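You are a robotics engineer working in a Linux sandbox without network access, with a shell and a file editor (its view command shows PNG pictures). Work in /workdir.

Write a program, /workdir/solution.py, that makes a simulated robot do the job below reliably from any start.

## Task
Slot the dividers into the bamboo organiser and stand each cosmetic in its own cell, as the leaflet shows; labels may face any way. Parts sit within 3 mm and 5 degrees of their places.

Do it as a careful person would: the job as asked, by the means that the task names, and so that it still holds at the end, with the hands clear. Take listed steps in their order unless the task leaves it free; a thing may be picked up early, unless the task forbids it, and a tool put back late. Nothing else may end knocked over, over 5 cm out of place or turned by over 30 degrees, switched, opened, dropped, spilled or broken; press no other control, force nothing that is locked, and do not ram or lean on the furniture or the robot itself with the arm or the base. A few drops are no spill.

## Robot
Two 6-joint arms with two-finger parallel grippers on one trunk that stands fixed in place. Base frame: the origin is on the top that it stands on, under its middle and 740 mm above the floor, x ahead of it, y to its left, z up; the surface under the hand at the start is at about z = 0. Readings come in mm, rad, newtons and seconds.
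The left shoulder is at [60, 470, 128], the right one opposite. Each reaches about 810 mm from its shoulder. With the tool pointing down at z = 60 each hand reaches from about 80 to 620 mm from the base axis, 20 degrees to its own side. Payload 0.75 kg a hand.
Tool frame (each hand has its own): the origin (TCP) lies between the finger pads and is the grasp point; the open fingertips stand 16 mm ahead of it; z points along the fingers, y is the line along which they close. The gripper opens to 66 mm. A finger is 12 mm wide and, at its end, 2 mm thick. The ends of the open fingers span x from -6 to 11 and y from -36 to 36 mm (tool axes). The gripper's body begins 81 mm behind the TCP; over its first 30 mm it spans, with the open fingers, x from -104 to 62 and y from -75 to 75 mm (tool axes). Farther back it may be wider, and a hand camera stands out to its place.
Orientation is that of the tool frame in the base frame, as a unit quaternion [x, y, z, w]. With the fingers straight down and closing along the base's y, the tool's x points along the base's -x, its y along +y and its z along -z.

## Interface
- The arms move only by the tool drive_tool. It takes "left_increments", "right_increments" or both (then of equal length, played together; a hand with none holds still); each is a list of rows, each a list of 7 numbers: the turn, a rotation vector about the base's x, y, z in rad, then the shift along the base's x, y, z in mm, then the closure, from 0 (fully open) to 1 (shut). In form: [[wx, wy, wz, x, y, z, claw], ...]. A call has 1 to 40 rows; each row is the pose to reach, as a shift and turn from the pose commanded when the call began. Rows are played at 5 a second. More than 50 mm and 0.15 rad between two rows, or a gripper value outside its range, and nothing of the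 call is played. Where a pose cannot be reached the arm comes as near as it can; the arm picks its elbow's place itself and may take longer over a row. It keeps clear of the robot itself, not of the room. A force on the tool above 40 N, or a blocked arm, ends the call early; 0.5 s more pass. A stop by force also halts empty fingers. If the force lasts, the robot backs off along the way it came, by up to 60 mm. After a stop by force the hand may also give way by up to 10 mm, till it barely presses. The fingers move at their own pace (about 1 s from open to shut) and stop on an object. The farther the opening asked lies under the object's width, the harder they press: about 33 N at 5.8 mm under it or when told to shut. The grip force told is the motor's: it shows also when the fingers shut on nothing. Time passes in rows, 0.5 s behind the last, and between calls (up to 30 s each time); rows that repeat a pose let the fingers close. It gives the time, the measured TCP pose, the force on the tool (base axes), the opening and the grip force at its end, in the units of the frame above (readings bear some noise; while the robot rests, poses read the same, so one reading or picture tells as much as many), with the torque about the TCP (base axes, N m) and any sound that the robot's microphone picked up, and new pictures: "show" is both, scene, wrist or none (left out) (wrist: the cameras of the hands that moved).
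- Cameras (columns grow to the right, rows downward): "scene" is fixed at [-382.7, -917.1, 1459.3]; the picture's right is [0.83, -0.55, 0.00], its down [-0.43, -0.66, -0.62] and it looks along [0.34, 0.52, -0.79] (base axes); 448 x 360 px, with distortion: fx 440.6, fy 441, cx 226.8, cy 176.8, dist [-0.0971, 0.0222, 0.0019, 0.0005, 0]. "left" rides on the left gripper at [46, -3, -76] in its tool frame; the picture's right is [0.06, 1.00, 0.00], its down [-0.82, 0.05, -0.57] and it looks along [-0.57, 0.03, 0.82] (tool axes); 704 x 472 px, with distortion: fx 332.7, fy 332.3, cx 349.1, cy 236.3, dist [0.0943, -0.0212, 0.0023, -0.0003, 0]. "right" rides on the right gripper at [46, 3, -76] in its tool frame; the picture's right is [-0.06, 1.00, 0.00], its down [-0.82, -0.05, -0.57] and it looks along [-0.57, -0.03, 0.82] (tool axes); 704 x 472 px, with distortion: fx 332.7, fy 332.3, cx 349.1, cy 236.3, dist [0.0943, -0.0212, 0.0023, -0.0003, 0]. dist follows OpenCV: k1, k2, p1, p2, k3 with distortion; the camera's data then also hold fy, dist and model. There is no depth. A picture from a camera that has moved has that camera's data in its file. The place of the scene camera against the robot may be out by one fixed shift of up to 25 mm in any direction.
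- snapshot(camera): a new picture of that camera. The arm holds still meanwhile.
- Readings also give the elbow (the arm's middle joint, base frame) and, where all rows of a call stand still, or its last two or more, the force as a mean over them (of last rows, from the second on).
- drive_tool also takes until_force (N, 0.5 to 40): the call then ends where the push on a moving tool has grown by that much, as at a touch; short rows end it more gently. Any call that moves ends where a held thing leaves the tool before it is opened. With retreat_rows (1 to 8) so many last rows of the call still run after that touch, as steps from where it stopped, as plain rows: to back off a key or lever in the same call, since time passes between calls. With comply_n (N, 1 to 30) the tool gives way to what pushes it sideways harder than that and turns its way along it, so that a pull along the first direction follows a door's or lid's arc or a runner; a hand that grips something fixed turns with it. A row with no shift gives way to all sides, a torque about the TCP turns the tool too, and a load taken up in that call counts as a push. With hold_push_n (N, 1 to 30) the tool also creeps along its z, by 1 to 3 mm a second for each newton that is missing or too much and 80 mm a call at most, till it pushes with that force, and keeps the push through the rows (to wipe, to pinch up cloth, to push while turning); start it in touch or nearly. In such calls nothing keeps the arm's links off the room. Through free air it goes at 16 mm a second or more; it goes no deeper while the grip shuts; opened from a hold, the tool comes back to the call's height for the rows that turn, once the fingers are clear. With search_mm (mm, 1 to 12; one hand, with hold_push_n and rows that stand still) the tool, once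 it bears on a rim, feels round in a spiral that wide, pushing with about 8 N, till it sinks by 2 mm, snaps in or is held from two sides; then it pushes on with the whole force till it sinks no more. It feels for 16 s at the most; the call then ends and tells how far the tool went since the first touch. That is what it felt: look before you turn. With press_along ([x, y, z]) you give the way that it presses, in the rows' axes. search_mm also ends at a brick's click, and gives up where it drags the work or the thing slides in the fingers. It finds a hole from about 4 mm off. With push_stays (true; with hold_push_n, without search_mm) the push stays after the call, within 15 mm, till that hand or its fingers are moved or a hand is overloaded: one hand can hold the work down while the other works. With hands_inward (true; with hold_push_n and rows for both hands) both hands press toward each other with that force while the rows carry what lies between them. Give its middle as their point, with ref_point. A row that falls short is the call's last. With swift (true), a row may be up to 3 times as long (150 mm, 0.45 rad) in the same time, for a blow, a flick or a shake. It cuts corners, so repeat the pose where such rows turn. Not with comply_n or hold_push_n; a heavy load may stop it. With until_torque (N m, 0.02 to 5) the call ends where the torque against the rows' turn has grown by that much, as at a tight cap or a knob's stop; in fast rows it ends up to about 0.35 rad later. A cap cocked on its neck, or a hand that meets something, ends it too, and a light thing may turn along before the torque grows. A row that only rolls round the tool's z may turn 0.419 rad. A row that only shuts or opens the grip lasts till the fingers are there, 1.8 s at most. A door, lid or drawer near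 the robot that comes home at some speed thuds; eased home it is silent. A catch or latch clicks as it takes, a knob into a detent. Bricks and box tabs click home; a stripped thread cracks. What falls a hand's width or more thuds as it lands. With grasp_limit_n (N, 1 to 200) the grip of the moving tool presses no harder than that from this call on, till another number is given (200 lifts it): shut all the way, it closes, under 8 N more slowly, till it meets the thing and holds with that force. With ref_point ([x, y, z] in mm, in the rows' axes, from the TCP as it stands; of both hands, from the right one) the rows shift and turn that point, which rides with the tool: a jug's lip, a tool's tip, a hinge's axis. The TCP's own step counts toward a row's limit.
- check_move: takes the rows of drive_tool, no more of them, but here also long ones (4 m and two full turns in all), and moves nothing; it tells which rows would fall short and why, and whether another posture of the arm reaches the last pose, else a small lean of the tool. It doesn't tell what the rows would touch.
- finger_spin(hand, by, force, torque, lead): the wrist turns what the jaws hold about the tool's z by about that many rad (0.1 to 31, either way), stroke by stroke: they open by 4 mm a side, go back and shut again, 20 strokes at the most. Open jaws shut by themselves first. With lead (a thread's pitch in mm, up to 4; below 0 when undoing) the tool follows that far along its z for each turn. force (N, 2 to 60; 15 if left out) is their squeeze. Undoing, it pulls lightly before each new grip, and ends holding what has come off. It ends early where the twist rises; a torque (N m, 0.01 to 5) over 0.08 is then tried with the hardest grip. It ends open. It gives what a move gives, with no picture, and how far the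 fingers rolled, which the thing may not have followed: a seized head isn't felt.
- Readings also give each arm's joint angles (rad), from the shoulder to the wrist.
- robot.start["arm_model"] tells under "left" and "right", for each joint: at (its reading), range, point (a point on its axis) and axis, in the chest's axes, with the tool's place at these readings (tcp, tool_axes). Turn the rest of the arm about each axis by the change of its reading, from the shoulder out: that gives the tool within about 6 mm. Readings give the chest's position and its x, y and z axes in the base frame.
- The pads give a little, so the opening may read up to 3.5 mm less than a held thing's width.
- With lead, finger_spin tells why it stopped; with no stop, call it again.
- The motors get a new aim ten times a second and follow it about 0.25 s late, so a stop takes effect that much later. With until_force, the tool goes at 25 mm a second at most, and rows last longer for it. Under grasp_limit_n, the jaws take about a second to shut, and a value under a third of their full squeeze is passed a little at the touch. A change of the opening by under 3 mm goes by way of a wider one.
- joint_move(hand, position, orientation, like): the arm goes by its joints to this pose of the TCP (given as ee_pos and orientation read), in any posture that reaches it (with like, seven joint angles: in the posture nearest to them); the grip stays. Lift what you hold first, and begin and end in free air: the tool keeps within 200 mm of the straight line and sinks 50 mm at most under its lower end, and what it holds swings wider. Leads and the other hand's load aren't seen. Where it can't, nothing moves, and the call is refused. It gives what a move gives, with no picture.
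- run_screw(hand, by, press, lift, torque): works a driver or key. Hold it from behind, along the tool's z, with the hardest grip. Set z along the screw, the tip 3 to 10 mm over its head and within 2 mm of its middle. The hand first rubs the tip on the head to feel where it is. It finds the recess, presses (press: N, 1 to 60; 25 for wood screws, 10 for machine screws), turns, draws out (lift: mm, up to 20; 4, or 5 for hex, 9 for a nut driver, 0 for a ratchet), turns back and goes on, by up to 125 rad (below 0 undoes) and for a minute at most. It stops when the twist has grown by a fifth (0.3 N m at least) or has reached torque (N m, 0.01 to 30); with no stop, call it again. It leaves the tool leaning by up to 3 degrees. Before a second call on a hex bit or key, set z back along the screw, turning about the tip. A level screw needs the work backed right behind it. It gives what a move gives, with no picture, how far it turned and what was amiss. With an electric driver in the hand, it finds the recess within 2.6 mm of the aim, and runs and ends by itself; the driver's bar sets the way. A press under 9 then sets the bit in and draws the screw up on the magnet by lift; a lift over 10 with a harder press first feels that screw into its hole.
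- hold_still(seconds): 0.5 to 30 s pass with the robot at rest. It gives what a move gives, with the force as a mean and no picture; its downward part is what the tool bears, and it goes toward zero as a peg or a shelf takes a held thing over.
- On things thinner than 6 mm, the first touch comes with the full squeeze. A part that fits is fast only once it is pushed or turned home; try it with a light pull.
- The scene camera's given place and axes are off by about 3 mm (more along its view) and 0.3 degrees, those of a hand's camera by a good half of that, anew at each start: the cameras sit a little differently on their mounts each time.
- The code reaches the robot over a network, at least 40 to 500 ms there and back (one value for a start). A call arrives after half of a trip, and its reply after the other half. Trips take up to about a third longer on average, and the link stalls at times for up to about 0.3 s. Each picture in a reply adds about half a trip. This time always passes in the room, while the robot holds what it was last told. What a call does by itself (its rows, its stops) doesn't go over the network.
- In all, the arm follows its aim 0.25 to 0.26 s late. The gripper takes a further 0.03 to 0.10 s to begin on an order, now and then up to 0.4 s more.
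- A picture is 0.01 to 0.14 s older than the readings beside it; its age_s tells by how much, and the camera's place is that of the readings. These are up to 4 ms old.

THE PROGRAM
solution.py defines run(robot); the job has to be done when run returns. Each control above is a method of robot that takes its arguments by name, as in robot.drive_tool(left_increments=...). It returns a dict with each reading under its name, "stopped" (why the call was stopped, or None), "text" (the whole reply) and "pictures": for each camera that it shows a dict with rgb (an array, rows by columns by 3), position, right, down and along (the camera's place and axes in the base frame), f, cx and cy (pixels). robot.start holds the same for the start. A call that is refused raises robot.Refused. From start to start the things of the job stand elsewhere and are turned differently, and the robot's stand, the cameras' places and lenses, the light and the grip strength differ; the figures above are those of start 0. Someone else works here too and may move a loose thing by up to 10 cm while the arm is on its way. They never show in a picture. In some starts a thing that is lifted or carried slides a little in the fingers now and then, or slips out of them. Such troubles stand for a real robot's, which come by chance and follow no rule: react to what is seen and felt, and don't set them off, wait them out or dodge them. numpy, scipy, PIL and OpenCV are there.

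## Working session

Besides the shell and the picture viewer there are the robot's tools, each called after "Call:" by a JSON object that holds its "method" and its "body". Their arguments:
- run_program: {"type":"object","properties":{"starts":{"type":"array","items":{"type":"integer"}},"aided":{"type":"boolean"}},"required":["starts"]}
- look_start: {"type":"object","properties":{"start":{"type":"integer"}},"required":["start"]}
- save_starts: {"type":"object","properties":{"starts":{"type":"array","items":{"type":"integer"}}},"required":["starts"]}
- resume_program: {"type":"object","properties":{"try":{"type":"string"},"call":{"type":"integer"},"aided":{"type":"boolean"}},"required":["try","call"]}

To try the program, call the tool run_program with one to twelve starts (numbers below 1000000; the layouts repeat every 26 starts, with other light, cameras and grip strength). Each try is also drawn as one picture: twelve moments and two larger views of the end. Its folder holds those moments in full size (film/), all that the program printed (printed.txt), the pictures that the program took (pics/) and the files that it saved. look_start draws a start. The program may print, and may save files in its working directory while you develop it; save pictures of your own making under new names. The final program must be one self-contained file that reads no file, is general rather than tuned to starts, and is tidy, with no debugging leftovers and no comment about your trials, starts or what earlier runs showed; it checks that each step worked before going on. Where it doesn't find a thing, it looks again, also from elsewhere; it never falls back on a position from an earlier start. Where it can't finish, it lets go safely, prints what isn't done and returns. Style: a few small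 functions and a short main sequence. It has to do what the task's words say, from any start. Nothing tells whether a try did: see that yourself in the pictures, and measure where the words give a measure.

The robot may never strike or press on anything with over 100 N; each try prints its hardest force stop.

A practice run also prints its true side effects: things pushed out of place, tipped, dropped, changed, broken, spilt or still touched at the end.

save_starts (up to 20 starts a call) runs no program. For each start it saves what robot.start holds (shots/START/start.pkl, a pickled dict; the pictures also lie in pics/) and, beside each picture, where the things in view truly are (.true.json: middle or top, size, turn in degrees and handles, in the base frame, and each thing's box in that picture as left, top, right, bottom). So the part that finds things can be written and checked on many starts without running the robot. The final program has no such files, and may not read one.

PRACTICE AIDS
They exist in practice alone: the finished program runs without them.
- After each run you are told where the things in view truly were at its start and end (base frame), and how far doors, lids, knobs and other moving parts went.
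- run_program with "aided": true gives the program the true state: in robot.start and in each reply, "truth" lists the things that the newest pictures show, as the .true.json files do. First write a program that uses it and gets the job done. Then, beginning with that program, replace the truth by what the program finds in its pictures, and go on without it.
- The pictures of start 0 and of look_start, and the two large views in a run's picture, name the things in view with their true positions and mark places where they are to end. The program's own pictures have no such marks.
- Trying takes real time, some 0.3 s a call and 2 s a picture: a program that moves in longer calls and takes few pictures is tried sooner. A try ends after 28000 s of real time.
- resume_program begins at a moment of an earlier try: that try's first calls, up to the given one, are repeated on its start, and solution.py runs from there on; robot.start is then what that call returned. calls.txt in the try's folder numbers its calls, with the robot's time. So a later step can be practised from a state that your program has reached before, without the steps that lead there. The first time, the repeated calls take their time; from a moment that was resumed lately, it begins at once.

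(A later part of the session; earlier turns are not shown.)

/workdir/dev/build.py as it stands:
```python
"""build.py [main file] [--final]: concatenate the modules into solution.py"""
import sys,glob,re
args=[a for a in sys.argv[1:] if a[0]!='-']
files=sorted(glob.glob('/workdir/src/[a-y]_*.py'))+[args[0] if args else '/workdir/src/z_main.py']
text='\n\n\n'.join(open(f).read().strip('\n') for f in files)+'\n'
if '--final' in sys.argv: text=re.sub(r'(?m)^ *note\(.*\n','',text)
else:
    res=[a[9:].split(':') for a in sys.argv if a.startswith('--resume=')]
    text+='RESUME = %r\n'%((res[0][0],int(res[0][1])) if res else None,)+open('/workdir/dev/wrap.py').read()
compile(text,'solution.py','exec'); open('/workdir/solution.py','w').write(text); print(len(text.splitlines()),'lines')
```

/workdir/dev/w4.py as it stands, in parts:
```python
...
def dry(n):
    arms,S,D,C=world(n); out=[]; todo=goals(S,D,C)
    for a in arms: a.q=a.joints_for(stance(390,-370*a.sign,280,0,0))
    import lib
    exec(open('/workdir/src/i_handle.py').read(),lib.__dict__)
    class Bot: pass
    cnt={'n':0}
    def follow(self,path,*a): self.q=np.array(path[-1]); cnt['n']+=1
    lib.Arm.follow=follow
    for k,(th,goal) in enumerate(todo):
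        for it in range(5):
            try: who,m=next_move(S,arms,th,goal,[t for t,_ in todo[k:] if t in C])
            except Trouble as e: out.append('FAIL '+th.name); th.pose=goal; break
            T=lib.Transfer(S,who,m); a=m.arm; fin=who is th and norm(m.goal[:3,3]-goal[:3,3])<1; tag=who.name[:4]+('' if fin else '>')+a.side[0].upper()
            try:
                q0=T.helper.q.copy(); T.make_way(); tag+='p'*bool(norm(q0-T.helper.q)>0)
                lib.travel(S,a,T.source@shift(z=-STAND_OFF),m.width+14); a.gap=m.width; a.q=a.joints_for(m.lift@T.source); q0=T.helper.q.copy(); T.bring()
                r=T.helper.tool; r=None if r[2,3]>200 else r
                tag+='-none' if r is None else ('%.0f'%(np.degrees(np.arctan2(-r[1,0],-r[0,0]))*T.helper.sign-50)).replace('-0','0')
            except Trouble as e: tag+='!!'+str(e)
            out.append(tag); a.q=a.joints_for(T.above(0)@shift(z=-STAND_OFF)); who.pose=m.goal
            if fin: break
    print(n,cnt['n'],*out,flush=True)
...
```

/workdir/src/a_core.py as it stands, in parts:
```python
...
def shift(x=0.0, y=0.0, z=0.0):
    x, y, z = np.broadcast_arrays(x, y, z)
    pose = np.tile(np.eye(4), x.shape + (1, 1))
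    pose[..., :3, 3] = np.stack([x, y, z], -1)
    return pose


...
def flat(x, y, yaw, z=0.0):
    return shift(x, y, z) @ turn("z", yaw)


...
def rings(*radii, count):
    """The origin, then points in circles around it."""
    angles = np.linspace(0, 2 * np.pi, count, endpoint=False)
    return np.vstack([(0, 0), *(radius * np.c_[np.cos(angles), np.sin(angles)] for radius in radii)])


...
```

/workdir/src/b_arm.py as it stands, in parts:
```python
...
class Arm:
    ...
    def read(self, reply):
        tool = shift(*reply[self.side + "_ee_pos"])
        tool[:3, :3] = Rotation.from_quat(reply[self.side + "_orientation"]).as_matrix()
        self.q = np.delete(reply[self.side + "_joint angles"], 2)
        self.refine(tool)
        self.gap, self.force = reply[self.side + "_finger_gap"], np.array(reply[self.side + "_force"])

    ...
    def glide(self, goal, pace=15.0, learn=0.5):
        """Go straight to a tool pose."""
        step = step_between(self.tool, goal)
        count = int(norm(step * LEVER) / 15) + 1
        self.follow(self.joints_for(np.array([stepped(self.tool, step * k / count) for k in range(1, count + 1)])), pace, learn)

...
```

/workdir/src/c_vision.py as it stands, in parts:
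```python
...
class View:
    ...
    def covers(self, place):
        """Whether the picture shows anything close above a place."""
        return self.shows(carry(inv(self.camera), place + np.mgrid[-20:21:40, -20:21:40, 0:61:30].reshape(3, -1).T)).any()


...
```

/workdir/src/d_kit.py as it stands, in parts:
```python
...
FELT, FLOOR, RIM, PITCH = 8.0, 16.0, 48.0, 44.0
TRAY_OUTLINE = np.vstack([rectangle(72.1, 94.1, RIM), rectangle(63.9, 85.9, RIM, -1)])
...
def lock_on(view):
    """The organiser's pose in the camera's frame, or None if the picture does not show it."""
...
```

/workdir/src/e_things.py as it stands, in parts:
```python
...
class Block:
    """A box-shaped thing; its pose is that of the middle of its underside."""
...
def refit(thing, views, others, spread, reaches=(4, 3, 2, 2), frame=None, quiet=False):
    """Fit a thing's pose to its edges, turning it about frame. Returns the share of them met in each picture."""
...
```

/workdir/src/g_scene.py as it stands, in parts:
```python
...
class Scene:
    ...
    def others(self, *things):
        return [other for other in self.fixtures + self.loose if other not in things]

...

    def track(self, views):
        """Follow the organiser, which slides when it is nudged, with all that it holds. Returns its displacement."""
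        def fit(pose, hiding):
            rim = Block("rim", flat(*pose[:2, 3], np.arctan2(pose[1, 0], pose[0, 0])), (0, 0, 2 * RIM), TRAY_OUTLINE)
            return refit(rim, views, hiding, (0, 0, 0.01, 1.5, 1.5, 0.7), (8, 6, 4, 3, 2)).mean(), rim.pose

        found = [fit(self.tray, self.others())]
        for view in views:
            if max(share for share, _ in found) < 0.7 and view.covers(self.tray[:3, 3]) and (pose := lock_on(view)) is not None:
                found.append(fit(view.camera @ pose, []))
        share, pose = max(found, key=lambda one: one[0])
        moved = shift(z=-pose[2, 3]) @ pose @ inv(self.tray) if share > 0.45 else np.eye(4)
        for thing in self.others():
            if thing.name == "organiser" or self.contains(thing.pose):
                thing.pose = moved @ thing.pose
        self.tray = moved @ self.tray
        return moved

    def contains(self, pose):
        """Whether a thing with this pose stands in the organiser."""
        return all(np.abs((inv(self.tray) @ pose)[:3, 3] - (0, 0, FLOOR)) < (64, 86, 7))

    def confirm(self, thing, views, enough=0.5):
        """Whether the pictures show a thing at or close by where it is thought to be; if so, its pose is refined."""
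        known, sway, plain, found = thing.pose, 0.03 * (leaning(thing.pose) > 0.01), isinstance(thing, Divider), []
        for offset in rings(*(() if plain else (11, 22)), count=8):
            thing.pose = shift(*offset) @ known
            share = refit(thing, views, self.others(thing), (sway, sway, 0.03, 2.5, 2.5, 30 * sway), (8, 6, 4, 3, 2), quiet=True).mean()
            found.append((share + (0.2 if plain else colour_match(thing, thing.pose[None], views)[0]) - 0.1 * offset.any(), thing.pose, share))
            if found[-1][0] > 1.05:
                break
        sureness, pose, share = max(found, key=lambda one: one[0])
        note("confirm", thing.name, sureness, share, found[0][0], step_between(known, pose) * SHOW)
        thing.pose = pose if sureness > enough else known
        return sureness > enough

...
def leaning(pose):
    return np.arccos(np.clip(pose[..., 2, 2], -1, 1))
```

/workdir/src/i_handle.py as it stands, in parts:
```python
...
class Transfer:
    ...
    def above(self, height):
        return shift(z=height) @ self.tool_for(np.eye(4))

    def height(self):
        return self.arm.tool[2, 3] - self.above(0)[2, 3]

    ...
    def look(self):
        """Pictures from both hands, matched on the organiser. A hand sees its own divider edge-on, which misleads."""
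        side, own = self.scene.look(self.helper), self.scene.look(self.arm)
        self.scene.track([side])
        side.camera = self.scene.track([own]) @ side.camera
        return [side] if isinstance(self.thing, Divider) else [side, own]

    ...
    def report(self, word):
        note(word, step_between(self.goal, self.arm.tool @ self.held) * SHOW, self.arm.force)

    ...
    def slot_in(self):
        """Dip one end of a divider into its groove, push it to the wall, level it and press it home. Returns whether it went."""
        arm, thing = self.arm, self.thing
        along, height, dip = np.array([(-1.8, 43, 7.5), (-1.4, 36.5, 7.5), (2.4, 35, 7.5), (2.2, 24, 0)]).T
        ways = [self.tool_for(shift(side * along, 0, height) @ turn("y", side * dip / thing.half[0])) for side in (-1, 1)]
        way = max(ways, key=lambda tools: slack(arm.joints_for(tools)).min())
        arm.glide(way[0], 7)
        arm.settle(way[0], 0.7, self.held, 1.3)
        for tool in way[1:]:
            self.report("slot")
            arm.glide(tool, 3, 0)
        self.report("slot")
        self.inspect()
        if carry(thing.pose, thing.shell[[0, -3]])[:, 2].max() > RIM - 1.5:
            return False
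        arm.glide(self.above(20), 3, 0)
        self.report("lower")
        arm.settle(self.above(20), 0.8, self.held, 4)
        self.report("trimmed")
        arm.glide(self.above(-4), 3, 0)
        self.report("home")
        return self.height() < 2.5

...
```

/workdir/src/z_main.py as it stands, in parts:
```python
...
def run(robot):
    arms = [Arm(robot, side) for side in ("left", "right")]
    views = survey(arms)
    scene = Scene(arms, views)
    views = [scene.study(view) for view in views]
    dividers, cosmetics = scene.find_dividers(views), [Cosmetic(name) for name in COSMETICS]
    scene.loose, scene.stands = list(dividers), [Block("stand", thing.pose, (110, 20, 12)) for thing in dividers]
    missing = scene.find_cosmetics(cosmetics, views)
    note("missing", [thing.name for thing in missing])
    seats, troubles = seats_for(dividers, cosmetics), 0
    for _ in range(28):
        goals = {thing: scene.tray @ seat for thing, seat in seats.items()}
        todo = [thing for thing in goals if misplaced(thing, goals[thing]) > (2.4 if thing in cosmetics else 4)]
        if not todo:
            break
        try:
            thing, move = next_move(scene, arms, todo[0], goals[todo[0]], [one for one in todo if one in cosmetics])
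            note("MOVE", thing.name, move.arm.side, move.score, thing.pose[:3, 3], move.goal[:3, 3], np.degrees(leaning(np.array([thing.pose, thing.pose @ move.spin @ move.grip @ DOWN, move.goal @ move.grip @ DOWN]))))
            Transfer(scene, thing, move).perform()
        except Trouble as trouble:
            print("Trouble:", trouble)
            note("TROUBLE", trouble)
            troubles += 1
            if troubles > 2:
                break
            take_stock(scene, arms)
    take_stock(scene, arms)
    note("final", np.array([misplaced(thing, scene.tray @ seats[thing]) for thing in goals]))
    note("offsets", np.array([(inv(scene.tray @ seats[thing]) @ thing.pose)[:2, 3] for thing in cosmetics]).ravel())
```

```bash
cd /workdir; python - <<'E'
import re
p='src/g_scene.py'; s=open(p).read()
old=s[s.index('    def track(self, views):'):s.index('        moved = shift(z=-pose[2, 3])')]
new='''    def track(self, views, search=True):
        """Follow the organiser, which slides when it is nudged, with all that it holds. Returns its displacement.

        It is searched for afresh only in pictures that can show the whole of its rim.
        """
        def fit(pose, hiding):
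            rim = Block("rim", flat(*pose[:2, 3], np.arctan2(pose[1, 0], pose[0, 0])), (0, 0, 2 * RIM), TRAY_OUTLINE)
            return refit(rim, views, hiding, (0, 0, 0.01, 1.5, 1.5, 0.7), (8, 6, 4, 3, 2)).mean(), rim.pose

        share, pose = fit(self.tray, self.others())
        for view in views:
            if search and share < 0.65 and view.covers(self.tray[:3, 3]) and (locked := lock_on(view)) is not None:
                share, pose = max((share, pose), fit(view.camera @ locked, []), key=lambda one: one[0] - 0.1 * (one[1] is not pose))
'''
s=s.replace(old,new)
old=s[s.index('        known, sway, plain, found ='):s.index('            found.append((share + (0.2')]
new='''        known, sway, plain, found = thing.pose, 0.03 * (leaning(thing.pose) > 0.01), isinstance(thing, Divider), []
        spread, frame = ((0, 0.02, 0, 0, 0, 2), known) if plain and self.contains(known) else ((sway, sway, 0.03, 2.5, 2.5, 30 * sway), None)
        for offset in rings(*(() if plain else (11, 22)), count=8):
            thing.pose = shift(*offset) @ known
            share = refit(thing, views, self.others(thing), spread, (8, 6, 4, 3, 2), frame, quiet=True).mean()
'''
s=s.replace(old,new)
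open(p,'w').write(s)
p='src/i_handle.py'; s=open(p).read()
s=s.replace("side.camera = self.scene.track([own]) @ side.camera","side.camera = self.scene.track([own], search=False) @ side.camera")
s=s.replace('''        arm.glide(self.above(-4), 3, 0)
        self.report("home")
        return self.height() < 2.5''','''        arm.glide(self.above(-5), 3, 0)
        self.report("home")
        return self.height() < 3''')
open(p,'w').write(s)
p='src/z_main.py'; s=open(p).read()
s=s.replace("> (2.4 if thing in cosmetics else 4)]","> (2.4 if thing in cosmetics else 3)]")
open(p,'w').write(s)
E
python dev/build.py
```

```text
1369 lines
```

Call:
{"method": "run_program", "body": {"starts": [0,5,17,2,14,3]}}

```text
start 0: the program ran to its end; ended at 213 s after 110 calls; force stops 0; side effects: og long0 is still touched; picture: runs/017_start0/film.png
truly, at the start (base frame, mm): long divider middle [203.0, 263.0, 26.0], turned -90.0 degrees; long divider middle [257.0, 263.0, 26.0], turned -90.0 degrees; short divider middle [311.0, 263.0, 26.0], turned -90.0 degrees; short divider middle [365.0, 263.0, 26.0], turned -90.0 degrees; short divider middle [419.0, 263.0, 26.0], turned -90.0 degrees; primer bottle middle [329.0, -229.0, 58.0], turned 86.0 degrees; face mist middle [216.0, -402.0, 54.0], turned 23.0 degrees; lip gloss middle [347.0, -297.0, 57.0], turned -90.0 degrees; kabuki brush middle [116.0, -39.0, 46.0], turned -19.0 degrees; red lipstick middle [108.0, -104.0, 38.0], turned 119.0 degrees; pink lipstick middle [157.0, 74.0, 38.0], turned 67.0 degrees; orange lipstick middle [188.0, 123.0, 46.0], turned -39.0 degrees; blush stick middle [247.0, -174.0, 43.0], turned -34.0 degrees; blue nail varnish middle [97.0, -261.0, 14.0],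 turned -93.0 degrees; green nail varnish middle [432.0, -302.0, 45.0], turned 120.0 degrees; yellow nail varnish middle [333.0, -151.0, 45.0], turned 14.0 degrees
truly, at the end (base frame, mm): long divider middle [312.0, 29.0, 90.0], turned -88.0 degrees; long divider middle [257.0, 263.0, 26.0], turned -90.0 degrees; short divider middle [311.0, 263.0, 26.0], turned -90.0 degrees; short divider middle [365.0, 263.0, 26.0], turned -90.0 degrees; short divider middle [419.0, 263.0, 26.0], turned -90.0 degrees; primer bottle middle [329.0, -229.0, 58.0], turned 86.0 degrees; lip gloss middle [347.0, -297.0, 57.0], turned -90.0 degrees; kabuki brush middle [116.0, -39.0, 46.0], turned -19.0 degrees; red lipstick middle [108.0, -104.0, 38.0], turned 119.0 degrees; pink lipstick middle [157.0, 74.0, 38.0], turned 67.0 degrees; orange lipstick middle [188.0, 123.0, 46.0], turned -39.0 degrees; blush stick middle [247.0, -174.0, 43.0], turned -34.0 degrees; blue nail varnish middle [97.0, -261.0, 14.0], turned -93.0 degrees; green nail varnish middle [432.0, -302.0, 45.0], turned 120.0 degrees; yellow nail varnish middle [333.0, -151.0, 45.0], turned 14.0 degrees; bamboo organiser middle [292.0, 27.0, 28.0], turned -86.0 degrees
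ne 1297, in run
    Transfer(scene, thing, move).perform()
    ~~~~~~~~~~~~~~~~~~~~~~~~~~~~~~~~~~~~^^
  File "solution.py", line 1220, in perform
    raise SystemError("blocked")
SystemError: blocked

calls 110 pics 41 cpu 13 real 294

start 5: the program ran to its end; ended at 1387 s after 546 calls; force stops 0; side effects: none; picture: runs/017_start5/film.png
truly, at the start (base frame, mm): long divider middle [203.0, 213.0, 26.0], turned -90.0 degrees; long divider middle [257.0, 213.0, 26.0], turned -90.0 degrees; short divider middle [311.0, 213.0, 26.0], turned -90.0 degrees; short divider middle [365.0, 213.0, 26.0], turned -90.0 degrees; short divider middle [419.0, 213.0, 26.0], turned -90.0 degrees; primer bottle middle [442.0, -336.0, 58.0], turned -132.0 degrees; face mist middle [405.0, -158.0, 62.0], turned -117.0 degrees; lip gloss middle [347.0, -347.0, 57.0], turned -90.0 degrees; kabuki brush middle [116.0, 12.0, 46.0], turned 14.0 degrees; red lipstick middle [285.0, -349.0, 46.0], turned 45.0 degrees; pink lipstick middle [231.0, -452.0, 38.0], turned 140.0 degrees; orange lipstick middle [177.0, -412.0, 38.0], turned 174.0 degrees; blush stick middle [224.0, -245.0, 43.0], turned 121.0 degrees; blue nail varnish middle [288.0, -421.0, 37.0], turned 76.0 degrees; green nail varnish middle [292.0, -180.0, 45.0], turned 2.0 degrees; yellow nail varnish middle [406.0, -74.0, 45.0], turned -173.0 degrees
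truly, at the end (base frame, mm): long divider middle [318.0, -30.0, 34.0], turned 90.0 degrees; long divider middle [274.0, -30.0, 34.0], turned 90.0 degrees; short divider middle [295.0, -74.0, 34.0], turned 179.0 degrees; short divider middle [296.0, -30.0, 34.0], turned 179.0 degrees; short divider middle [296.0, 14.0, 34.0], turned 180.0 degrees; primer bottle middle [340.0, 34.0, 66.0], turned 169.0 degrees; face mist middle [339.0, -7.0, 70.0], turned 154.0 degrees; lip gloss middle [339.0, -51.0, 65.0], turned -15.0 degrees; kabuki brush middle [340.0, -96.0, 62.0], turned -106.0 degrees; red lipstick middle [295.0, 35.0, 54.0], turned -150.0 degrees; pink lipstick middle [295.0, -9.0, 54.0], turned -114.0 degrees; orange lipstick middle [296.0, -51.0, 54.0], turned 38.0 degrees; blush stick middle [295.0, -96.0, 51.0], turned 122.0 degrees; blue nail varnish middle [253.0, 37.0, 53.0], turned 167.0 degrees; green nail varnish middle [251.0, -10.0, 53.0], turned -42.0 degrees; yellow nail varnish middle [251.0, -52.0, 53.0], turned 83.0 degrees
Trouble: the primer is not where it was
calls 546 pics 147 cpu 70 real 1614

start 17: the program ran to its end; ended at 1168 s after 532 calls; force stops 0; side effects: none; picture: runs/017_start17/film.png
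truly, at the start (base frame, mm): long divider middle [253.0, 263.0, 26.0], turned -90.0 degrees; long divider middle [307.0, 263.0, 26.0], turned -90.0 degrees; short divider middle [361.0, 263.0, 26.0], turned -90.0 degrees; short divider middle [415.0, 263.0, 26.0], turned -90.0 degrees; short divider middle [469.0, 263.0, 26.0], turned -90.0 degrees; primer bottle middle [491.0, -29.0, 58.0], turned -105.0 degrees; face mist middle [456.0, 55.0, 62.0], turned -4.0 degrees; lip gloss middle [397.0, -297.0, 57.0], turned -90.0 degrees; kabuki brush middle [265.0, -122.0, 54.0], turned -70.0 degrees; red lipstick middle [178.0, 104.0, 38.0], turned -74.0 degrees; pink lipstick middle [141.0, -106.0, 38.0], turned 21.0 degrees; orange lipstick middle [436.0, -267.0, 46.0], turned 160.0 degrees; blush stick middle [283.0, -197.0, 43.0], turned 88.0 degrees; blue nail varnish middle [359.0, -389.0, 31.0], turned 18.0 degrees; green nail varnish middle [176.0, -333.0, 37.0], turned 157.0 degrees; yellow nail varnish middle [412.0, -389.0, 34.0], turned -12.0 degrees
truly, at the end (base frame, mm): long divider middle [367.0, 18.0, 34.0], turned 90.0 degrees; long divider middle [323.0, 18.0, 34.0], turned -90.0 degrees; short divider middle [346.0, -26.0, 34.0], turned -1.0 degrees; short divider middle [346.0, 18.0, 34.0], turned -180.0 degrees; short divider middle [346.0, 62.0, 34.0], turned -180.0 degrees; primer bottle middle [390.0, 85.0, 66.0], turned -30.0 degrees; face mist middle [389.0, 41.0, 70.0], turned -19.0 degrees; lip gloss middle [390.0, -4.0, 65.0], turned -104.0 degrees; kabuki brush middle [390.0, -46.0, 62.0], turned 5.0 degrees; red lipstick middle [346.0, 87.0, 54.0], turned 90.0 degrees; pink lipstick middle [345.0, 40.0, 54.0], turned 21.0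 degrees; orange lipstick middle [345.0, -3.0, 54.0], turned 87.0 degrees; blush stick middle [346.0, -47.0, 51.0], turned 104.0 degrees; blue nail varnish middle [301.0, 85.0, 53.0], turned 83.0 degrees; green nail varnish middle [301.0, 42.0, 53.0], turned 72.0 degrees; yellow nail varnish middle [302.0, -4.0, 53.0], turned 95.0 degrees
calls 532 pics 139 cpu 71 real 1384

start 2: the program ran to its end; ended at 1034 s after 464 calls; force stops 0; side effects: none; picture: runs/017_start2/film.png
truly, at the start (base frame, mm): long divider middle [253.0, 263.0, 26.0], turned -90.0 degrees; long divider middle [307.0, 263.0, 26.0], turned -90.0 degrees; short divider middle [361.0, 263.0, 26.0], turned -90.0 degrees; short divider middle [415.0, 263.0, 26.0], turned -90.0 degrees; short divider middle [469.0, 263.0, 26.0], turned -90.0 degrees; primer bottle middle [481.0, -141.0, 58.0], turned 111.0 degrees; face mist middle [458.0, 34.0, 62.0], turned -39.0 degrees; lip gloss middle [397.0, -297.0, 57.0], turned -90.0 degrees; kabuki brush middle [446.0, -379.0, 40.0], turned 51.0 degrees; red lipstick middle [190.0, 104.0, 38.0], turned -163.0 degrees; pink lipstick middle [301.0, -234.0, 46.0], turned 45.0 degrees; orange lipstick middle [457.0, -78.0, 46.0], turned -179.0 degrees; blush stick middle [168.0, -113.0, 35.0], turned -57.0 degrees; blue nail varnish middle [347.0, -112.0, 45.0], turned -114.0 degrees; green nail varnish middle [234.0, -392.0, 37.0], turned -47.0 degrees; yellow nail varnish middle [359.0, -258.0, 45.0], turned -88.0 degrees
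truly, at the end (base frame, mm): long divider middle [366.0, 18.0, 34.0], turned 90.0 degrees; long divider middle [323.0, 18.0, 34.0], turned -90.0 degrees; short divider middle [345.0, 18.0, 34.0], turned -180.0 degrees; short divider middle [345.0, -26.0, 34.0], turned -1.0 degrees; short divider middle [345.0, 62.0, 34.0], turned 180.0 degrees; primer bottle middle [387.0, 86.0, 66.0], turned 157.0 degrees; face mist middle [387.0, 40.0, 70.0], turned -100.0 degrees; lip gloss middle [390.0, -3.0, 65.0], turned 167.0 degrees; kabuki brush middle [388.0, -47.0, 62.0], turned -127.0 degrees; red lipstick middle [344.0, 86.0, 54.0], turned 1.0 degrees; pink lipstick middle [346.0, 42.0, 54.0], turned 0.0 degrees; orange lipstick middle [344.0, -3.0, 54.0], turned 106.0 degrees; blush stick middle [345.0, -47.0, 51.0], turned -27.0 degrees; blue nail varnish middle [301.0, 85.0, 53.0], turned -144.0 degrees; green nail varnish middle [301.0, 40.0, 53.0], turned -62.0 degrees; yellow nail varnish middle [300.0, -3.0, 53.0], turned 48.0 degrees
calls 464 pics 131 cpu 65 real 1279

start 14: the program ran to its end; ended at 1172 s after 494 calls; force stops 0; side effects: none; picture: runs/017_start14/film.png
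truly, at the start (base frame, mm): long divider middle [253.0, 313.0, 26.0], turned -90.0 degrees; long divider middle [307.0, 313.0, 26.0], turned -90.0 degrees; short divider middle [361.0, 313.0, 26.0], turned -90.0 degrees; short divider middle [415.0, 313.0, 26.0], turned -90.0 degrees; short divider middle [469.0, 313.0, 26.0], turned -90.0 degrees; primer bottle middle [104.0, -206.0, 50.0], turned 119.0 degrees; face mist middle [166.0, -4.0, 15.0], turned -90.0 degrees; lip gloss middle [397.0, -247.0, 57.0], turned -90.0 degrees; kabuki brush middle [203.0, 64.0, 46.0], turned -66.0 degrees; red lipstick middle [89.0, -58.0, 38.0], turned 66.0 degrees; pink lipstick middle [120.0, 26.0, 38.0], turned 173.0 degrees; orange lipstick middle [238.0, -269.0, 46.0], turned -58.0 degrees; blush stick middle [401.0, -90.0, 43.0], turned 75.0 degrees; blue nail varnish middle [342.0, -320.0, 37.0], turned -90.0 degrees; green nail varnish middle [124.0, 175.0, 37.0], turned 96.0 degrees; yellow nail varnish middle [231.0, -168.0, 45.0], turned -19.0 degrees
truly, at the end (base frame, mm): long divider middle [365.0, 72.0, 34.0], turned -90.0 degrees; long divider middle [321.0, 73.0, 34.0], turned -90.0 degrees; short divider middle [343.0, 72.0, 34.0], turned 179.0 degrees; short divider middle [343.0, 29.0, 34.0], turned 180.0 degrees; short divider middle [344.0, 116.0, 34.0], turned 0.0 degrees; primer bottle middle [387.0, 139.0, 66.0], turned 90.0 degrees; face mist middle [386.0, 95.0, 70.0], turned 67.0 degrees; lip gloss middle [387.0, 51.0, 65.0], turned 166.0 degrees; kabuki brush middle [389.0, 8.0, 62.0], turned 39.0 degrees; red lipstick middle [342.0, 139.0, 54.0], turned -128.0 degrees; pink lipstick middle [340.0, 95.0, 54.0], turned -20.0 degrees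; orange lipstick middle [342.0, 50.0, 54.0], turned -89.0 degrees; blush stick middle [343.0, 7.0, 51.0], turned 121.0 degrees; blue nail varnish middle [298.0, 139.0, 53.0], turned 1.0 degrees; green nail varnish middle [297.0, 95.0, 53.0], turned 171.0 degrees; yellow nail varnish middle [300.0, 51.0, 53.0], turned 102.0 degrees
calls 494 pics 127 cpu 68 real 1398

start 3: the program ran to its end; ended at 1182 s after 444 calls; force stops 0; side effects: none; picture: runs/017_start3/film.png
truly, at the start (base frame, mm): long divider middle [253.0, 313.0, 26.0], turned -90.0 degrees; long divider middle [307.0, 313.0, 26.0], turned -90.0 degrees; short divider middle [361.0, 313.0, 26.0], turned -90.0 degrees; short divider middle [415.0, 313.0, 26.0], turned -90.0 degrees; short divider middle [469.0, 313.0, 26.0], turned -90.0 degrees; primer bottle middle [465.0, 116.0, 58.0], turned -138.0 degrees; face mist middle [221.0, -313.0, 54.0], turned -44.0 degrees; lip gloss middle [397.0, -247.0, 57.0], turned -90.0 degrees; kabuki brush middle [479.0, -313.0, 46.0], turned 121.0 degrees; red lipstick middle [117.0, -218.0, 38.0], turned -98.0 degrees; pink lipstick middle [412.0, -314.0, 38.0], turned -87.0 degrees; orange lipstick middle [400.0, -186.0, 46.0], turned 49.0 degrees; blush stick middle [430.0, -96.0, 43.0], turned -34.0 degrees; blue nail varnish middle [268.0, -192.0, 45.0], turned -5.0 degrees; green nail varnish middle [125.0, -156.0, 37.0], turned -68.0 degrees; yellow nail varnish middle [494.0, -29.0, 45.0], turned 45.0 degrees
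truly, at the end (base frame, mm): long divider middle [366.0, 70.0, 34.0], turned 90.0 degrees; long divider middle [322.0, 70.0, 34.0], turned -90.0 degrees; short divider middle [344.0, 25.0, 34.0], turned 0.0 degrees; short divider middle [343.0, 70.0, 34.0], turned 0.0 degrees; short divider middle [344.0, 114.0, 34.0], turned 0.0 degrees; primer bottle middle [388.0, 135.0, 66.0], turned -138.0 degrees; face mist middle [388.0, 90.0, 70.0], turned -163.0 degrees; lip gloss middle [388.0, 49.0, 65.0], turned -166.0 degrees; kabuki brush middle [387.0, 4.0, 62.0], turned -28.0 degrees; red lipstick middle [345.0, 135.0, 54.0], turned 170.0 degrees; pink lipstick middle [344.0, 93.0, 54.0], turned 63.0 degrees; orange lipstick middle [343.0, 49.0, 54.0], turned -40.0 degrees; blush stick middle [341.0, 3.0, 51.0], turned -156.0 degrees; blue nail varnish middle [300.0, 137.0, 53.0], turned -49.0 degrees; green nail varnish middle [298.0, 92.0, 53.0], turned -83.0 degrees; yellow nail varnish middle [299.0, 48.0, 53.0], turned 16.0 degrees
calls 444 pics 122 cpu 55 real 1332
```

```bash
cd /workdir; ls runs/017_start17 runs/017_start17/film | head -40; for s in 5 17 2 14 3; do echo == $s; grep "PLACED\|TROUBLE\|BLOCKED\|final\|offsets\|gone" runs/017_start$s/notes.txt | cut -c1-200 | sed 's/PLACED //; s/True //' | awk '{printf "%s\n",$0}' | grep -v divider; done
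```

```text
runs/017_start17:
calls.txt
film
film.png
log.pkl
notes.txt
pics
printed.txt
solution.py

runs/017_start17/film:
00_0s.png
01_44s.png
02_88s.png
03_135s.png
04_205s.png
05_290s.png
06_358s.png
07_499s.png
08_692s.png
09_853s.png
10_999s.png
11_1168s.png
== 5
[155] BLOCKED
[165] BLOCKED
[222] TROUBLE the primer is not where it was
[260] gone []
[285] primer [-0.   -0.    0.   -0.07 -1.15  0.  ]
[306] face mist [ 0.    0.   -0.   -0.47  1.43  0.  ]
[329] lip gloss [-0.   -0.    0.   -1.45  1.36  0.  ]
[357] kabuki brush [0.   0.   0.   1.05 0.32 0.  ]
[376] red lipstick [-0.   -0.    0.   -0.25 -0.93  0.  ]
[395] pink lipstick [ 0.   -0.    0.    0.23 -1.09  0.  ]
[416] orange lipstick [-0.    0.   -0.    0.35  0.9   0.  ]
[441] blush stick [-0.    0.    0.    0.33  0.22  0.  ]
[462] blue nail varnish [0.  0.  0.  0.8 0.4 0. ]
[487] green nail varnish [-0.    0.    0.   -0.19 -2.25  0.  ]
[507] yellow nail varnish [ 0.    0.    0.   -0.66 -0.26  0.  ]
[546] gone []
[546] final [0.75 0.66 0.88 1.12 0.8  1.46 1.43 1.7  1.25 0.8  1.12 1.1  0.26 1.14 2.32 0.72]
[546] offsets [ 0.27 -1.43 -0.33  1.39 -0.53  1.61  1.22  0.27 -0.21 -0.77 -0.09 -1.12  0.71  0.83  0.1   0.24  1.03  0.48 -0.37 -2.29 -0.72  0.  ]
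== 17
[202] primer [ 0.   -0.   -0.    1.31 -0.37  0.  ]
[228] face mist [ 0.    0.    0.   -0.45  0.69 -0.  ]
[250] lip gloss [ 0.   -0.    0.    0.3  -0.67  0.  ]
[269] kabuki brush [0.   0.   0.   0.15 0.3  0.  ]
[291] red lipstick [-0.   -0.   -0.    0.72  1.48  0.  ]
[316] pink lipstick [-0.    0.    0.    0.43 -1.2   0.  ]
[345] orange lipstick [-0.   -0.   -0.   -0.31 -0.65  0.  ]
[362] blush stick [-0.    0.   -0.    0.49 -0.27  0.  ]
[379] blue nail varnish [ 0.73  0.72  0.74  0.62 -2.39  0.69]
[398] blue nail varnish [ 0.   -0.   -0.08  1.7  -1.93 -0.  ]
[420] blue nail varnish [-0.   -0.    0.    0.13 -0.23  0.  ]
[437] BLOCKED
[451] green nail varnish [0.   0.   0.   0.47 0.33 0.  ]
[467] yellow nail varnish [-0.    0.99 -1.42  0.76 -4.26  0.77]
[492] yellow nail varnish [ 0.   -0.   -0.    1.02 -1.22  0.  ]
[532] gone []
[532] final [0.73 0.69 1.56 0.72 5.14 1.4  0.57 1.62 0.73 1.76 1.1  0.51 0.68 0.54 0.65 1.52]
[532] offsets [ 1.39 -0.2  -0.56  0.1   0.88 -1.36  0.35  0.64  0.83  1.56  0.47 -0.99 -0.26 -0.44  0.67  0.11  0.54 -0.06  0.4   0.51  1.14 -1.01]
== 2
[136] BLOCKED
[202] primer [-0.   -0.    0.   -0.71  0.4  -0.  ]
[222] face mist [ 0.    0.    0.   -1.75 -0.48  0.  ]
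[244] lip gloss [-0.    0.    0.    0.76  0.23  0.  ]
[262] kabuki brush [-0.   -0.   -0.25 -1.04  0.16  0.  ]
[283] kabuki brush [ 0.   -0.   -0.   -0.22 -0.72  0.  ]
[304] red lipstick [-0.   -0.    0.   -0.33  1.36  0.  ]
[325] pink lipstick [-0.    0.    0.    1.23  0.81  0.  ]
[344] orange lipstick [ 0.   -0.    0.    0.24  0.2   0.  ]
[364] blush stick [-0.    0.   -0.    1.   -0.27  0.  ]
[386] blue nail varnish [-0.   -0.    0.    1.24 -0.59 -0.  ]
[405] green nail varnish [-0.    0.   -0.    0.66 -0.57  0.  ]
[425] yellow nail varnish [ 0.    0.    0.   -0.17 -0.17  0.  ]
[464] gone []
[464] final [1.01 1.1  0.43 0.78 6.23 0.83 2.01 1.55 0.09 1.59 2.   0.34 0.93 1.21 1.06 0.1 ]
[464] offsets [-0.53  0.63 -1.62 -1.2   1.55  0.04 -0.06 -0.07 -0.23  1.57  1.84  0.8   0.11  0.32  0.93 -0.03  1.19 -0.21  0.69 -0.8   0.08 -0.05]
== 14
[193] primer [-0.   -0.    0.    0.41  1.05 -0.  ]
[211] face mist [-0.07  0.07 -0.14 -0.81  0.42  0.5 ]
[236] face mist [-0.    0.   -0.   -1.46  1.06  0.  ]
[265] lip gloss [-0.   -0.   -0.    0.36 -0.27  0.  ]
[293] kabuki brush [0.   0.   0.   1.97 0.76 0.  ]
[314] red lipstick [ 0.   -0.    0.   -0.88  0.57  0.  ]
[339] pink lipstick [-0.   -0.   -0.   -2.07  0.17  0.  ]
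[368] orange lipstick [ 0.   -0.    0.   -0.44 -1.    0.  ]
[385] blush stick [-0.    0.   -0.    0.37  0.34  0.  ]
[409] blue nail varnish [ 0.    0.    0.   -0.29  0.05  0.  ]
[434] green nail varnish [-0.    0.    0.   -1.64  0.29  0.  ]
[455] yellow nail varnish [-0.    0.   -0.    1.09  0.36  0.  ]
[494] gone []
[494] final [0.6  0.71 0.14 1.97 0.32 0.88 1.31 0.65 2.19 0.73 2.37 0.64 0.77 0.34 1.75 1.2 ]
[494] offsets [ 0.01  0.88 -1.12  0.68  0.61 -0.23  1.89  1.11 -0.49  0.55 -2.34  0.37 -0.55 -0.33  0.32  0.7  -0.33  0.08 -1.68  0.49  0.95  0.73]
== 3
[194] primer [-0.    0.    0.   -0.34 -0.24 -0.  ]
[217] face mist [ 0.   -0.   -0.    0.18 -1.52 -0.  ]
[237] lip gloss [ 0.    0.   -0.    0.3   1.82  0.  ]
[258] kabuki brush [ 0.    0.    0.   -0.54  0.97  0.  ]
[281] red lipstick [ 0.   -0.   -0.    1.78 -0.16  0.  ]
[300] pink lipstick [-0.    0.   -0.   -0.1   0.78  0.  ]
[319] orange lipstick [ 0.    0.    0.   -0.79  1.13  0.  ]
[338] blush stick [ 0.   -0.   -0.   -2.37 -0.2   0.  ]
[362] blue nail varnish [ 0.    0.   -0.    0.36  1.26  0.  ]
[381] green nail varnish [-0.   -0.    0.   -1.36 -0.07  0.  ]
[405] yellow nail varnish [ 0.   -0.    0.   -0.23 -0.31 -0.  ]
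[444] gone []
[444] final [0.35 0.27 2.77 3.31 0.11 0.55 1.19 2.01 0.96 1.6  1.35 1.36 2.49 1.49 1.53 0.44]
[444] offsets [ 0.25 -0.49  0.43 -1.11  0.38  1.97 -0.47  0.84  1.51 -0.52 -0.14  1.34 -0.35  1.31 -2.48  0.19  0.28  1.47 -1.51  0.19 -0.41  0.15]
```

View /workdir/runs/017_start17/film.png

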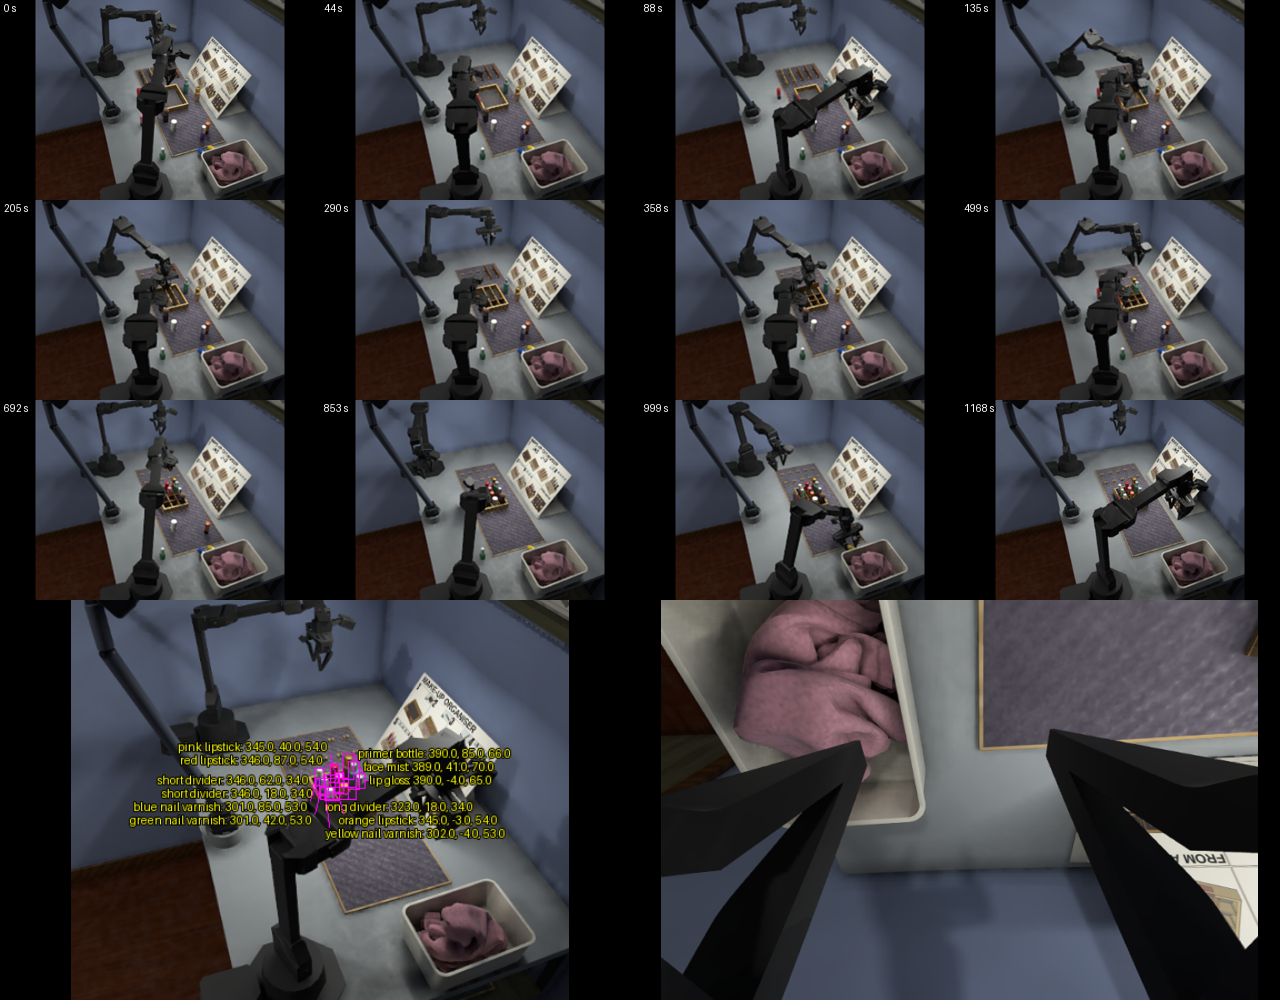

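```bash
cd /workdir; ls shots | head -3; ls shots/0 ; python - <<'E'
import json,glob
f=sorted(glob.glob('/workdir/shots/0/**/*.true.json',recursive=True))+sorted(glob.glob('/workdir/pics/*.true.json'))
print(f[:3]); print(open(f[0]).read()[:700])
E
grep -v "refit\|route\|^\[[0-9]*\] pin\|lock" runs/017_start0/notes.txt | cut -c1-150 | sed -n 1,70p
```

```text
0
1
10
pics
start.pkl
['/workdir/shots/0/pics/000_left.true.json', '/workdir/shots/0/pics/000_right.true.json', '/workdir/shots/0/pics/000_scene.true.json']
{"time_s": 0.0, "things": [{"name": "long divider", "centre": [203.0, 263.0, 26.0], "size": [171.0, 4.0, 36.0], "yaw": -90.0, "tilt": 0, "foot_top_z": [8.0, 44.0]}, {"name": "long divider", "centre": [257.0, 263.0, 26.0], "size": [171.0, 4.0, 36.0], "yaw": -90.0, "tilt": 0, "foot_top_z": [8.0, 44.0]}, {"name": "short divider", "centre": [311.0, 263.0, 26.0], "size": [127.0, 4.0, 36.0], "yaw": -90.0, "tilt": 0, "foot_top_z": [8.0, 44.0], "box": [496, 14, 698, 43]}, {"name": "short divider", "centre": [365.0, 263.0, 26.0], "size": [127.0, 4.0, 36.0], "yaw": -90.0, "tilt": 0, "foot_top_z": [8.0, 44.0], "box": [476, 91, 651, 119]}, {"name": "short divider", "centre": [419.0, 263.0, 26.0], "size"
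[36] calibration [ 0.34 -0.21  0.02 -0.71 -0.45 -0.1   0.74 -0.1   0.29 -2.94 -0.23 -3.22] [295.31  16.21  -0.    19.86   0.04   0.  ] [0.96 0.98 0.93
[36] missing []
[36] MOVE long divider left 42.45 [203.34 261.65   8.  ] [317.31  16.19  16.  ] [0. 0. 0.]
[39] confirm long divider 1.06 0.86 1.06 [-0.    0.   -0.1  -0.07 -0.13  0.  ]
[44] gripped long divider 3.00 4 [-0.28  0.03 -0.24  0.29 -0.39 -0.01] [0.6 0.1 0. ]
[49] in hand long divider [0.62] 0.58 [ 0.11 -0.55 -0.43  1.03 -0.05 -1.18] 3.00
[49] watched [ 0.82  0.15  0.25  0.32 -1.87 55.29] [ 2.3 -5.7  0.5]
[52] slot [-4.51 -0.15 -0.02 -0.25 -1.31 43.03] [-0.8  2.2 -0.7]
[53] slot [-5.12 -0.12 -0.12 -0.16 -1.68 37.28] [ 3.4 -4.6 -1.3]
[54] slot [-5.63 -0.3  -0.45 -0.69 -0.06 36.6 ] [ 0.3 -2.2 -1.3]
[55] slot [-0.32 -0.17  0.05 -0.28  1.17 27.03] [-3.7  5.7 -1.1]
[57] in hand long divider [0.56] 0.54 [ 0.05  1.82 -0.18  0.12 -0.06 -0.11] 3.00
[57] watched [-2.18 -0.08 -0.   -0.76 -0.65 27.99] [-3.7  5.7 -1.1]
[57] BLOCKED
[60] in hand long divider [0.63] 0.62 [ 0.11  0.5  -0.11 -0.06 -0.07  0.47] 3.00
[60] watched [-2.78 -0.09 -0.01 -0.97 -1.42 55.8 ] [ 4.  -7.9 -0.4]
[64] slot [-5.05  0.18  0.02 -0.27 -1.89 42.73] [ 1.9 -3.2 -0.5]
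[65] slot [-4.74 -0.   -0.    0.45 -0.5  36.57] [-0.6  1.9 -1.7]
[66] slot [-5.38 -0.16 -0.23 -0.31  0.24 36.71] [-1.1  0.4 -2. ]
[67] slot [-0.57 -0.35 -0.01 -0.2   0.66 28.11] [-3.7  6.4 -1.3]
[69] in hand long divider [0.57] 0.57 [ 0.05  0.75 -0.04  0.25 -0.02 -0.45] 3.00
[69] watched [-1.33 -0.27 -0.17 -1.19 -0.39 29.11] [-3.7  6.4 -1.3]
[69] BLOCKED
[72] in hand long divider [0.66] 0.66 [ 0.09  0.6  -0.06  1.29 -0.05 -0.07] 3.00
[72] watched [-1.62 -0.1  -0.35 -1.97 -1.21 54.09] [ 4.3 -5.7 -0.5]
[74] slot [-4.84 -0.39 -0.    0.35 -1.38 42.26] [ 0.2 -0.3 -1.2]
[75] slot [-5.09  0.02 -0.15 -0.64 -1.6  37.15] [-0.2  1.1 -1.9]
[76] slot [-5.44 -0.12 -0.42 -1.13 -1.29 36.62] [ 4.2 -7.7  0.9]
[77] slot [-0.43 -0.19  0.01 -0.73 -0.17 26.25] [-0.5  1.3 -0.6]
[79] in hand long divider [0.57] 0.54 [ 0.08  2.39  0.05 -1.37 -0.06  0.28] 3.00
[79] watched [-2.82 -0.16 -0.46 -1.58 -0.72 27.19] [-0.5  1.3 -0.6]
[79] BLOCKED
[82] in hand long divider [0.58] 0.58 [-0.   -0.11 -0.08 -0.64  0.03  0.18] 3.00
[82] watched [-2.36  0.15 -0.65 -2.99  1.62 55.04] [-4.   5.7 -3.2]
[83] slot [-5.09 -0.12  0.18  0.31 -2.11 43.8 ] [ 5.  -7.7  0.2]
[84] slot [-4.79 -0.11 -0.14  0.03 -0.07 36.32] [-1.7  4.8 -1.7]
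[85] slot [-5.45 -0.12 -0.14 -0.11  0.15 35.6 ] [ 4.4 -7.   0.9]
[86] slot [-0.31  0.04 -0.15  0.01  1.24 26.41] [-4.5  6.4 -1.5]
[88] in hand long divider [0.58] 0.58 [-0.    1.91 -0.05  1.11 -0.04 -0.72] 3.00
[88] watched [-2.25  0.12 -0.34 -1.08 -0.99 27.86] [-4.5  6.4 -1.5]
[88] BLOCKED
[91] in hand long divider [0.62] 0.62 [ 0.    0.24  0.01 -0.87  0.    0.45] 3.00
[91] watched [-2.4   0.43 -0.57 -3.11  0.74 54.63] [-0.4  1.9 -1.7]
[93] slot [-5.24 -0.12  0.06  0.31 -2.06 43.46] [ 5.1 -7.8  0.5]
[94] slot [-4.93 -0.15 -0.03  0.12 -0.1  36.27] [ 1.2  0.6 -0.7]
[95] slot [-5.63 -0.5  -0.15 -0.48  0.9  35.98] [ 0.3 -2.7 -0.4]
[96] slot [-0.57 -0.22 -0.29 -0.61  1.71 27.74] [-4.3  6.2 -1.2]
[98] in hand long divider [0.58] 0.58 [ 0.04  1.3   0.02  0.77 -0.04 -0.4 ] 3.00
[98] watched [-1.84 -0.09 -0.63 -1.81 -0.78 28.59] [-4.3  6.2 -1.2]
[98] BLOCKED
[101] in hand long divider [0.61] 0.59 [-0.04  0.08 -0.09 -0.94 -0.03  0.13] 3.00
[101] watched [-2.    0.23 -0.88 -3.68  0.64 54.79] [-1.5  5.3 -3.5]
[104] slot [-5.05 -0.25 -0.01 -0.33 -1.79 44.08] [ 0.5 -1.6 -0.5]
[105] slot [-5.04 -0.4  -0.17  0.28 -1.72 35.34] [ 1.1 -1.9 -1.5]
[106] slot [-5.19 -0.37 -0.2  -0.98  1.39 34.42] [ 1.9 -1.1 -1.4]
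[107] slot [-0.32 -0.16 -0.26 -0.18  2.   27.34] [-1.2  1.4  0.3]
[109] in hand long divider [0.6] 0.58 [-0.04  1.68 -0.34  0.52  0.05 -0.06] 3.00
[109] watched [-2.03 -0.15 -0.6  -0.76 -1.04 28.12] [-1.2  1.4  0.3]
[109] BLOCKED
Traceback (most recent call last):
  File "solution.py", line 1362, in run
    _run(_LOG)
    ~~~~^^^^^^
  File "solution.py", line 1297, in run
    Transfer(scene, thing, move).perform()
    ~~~~~~~~~~~~~~~~~~~~~~~~~~~~~~~~~~~~^^
  File "solution.py", line 1220, in perform
```

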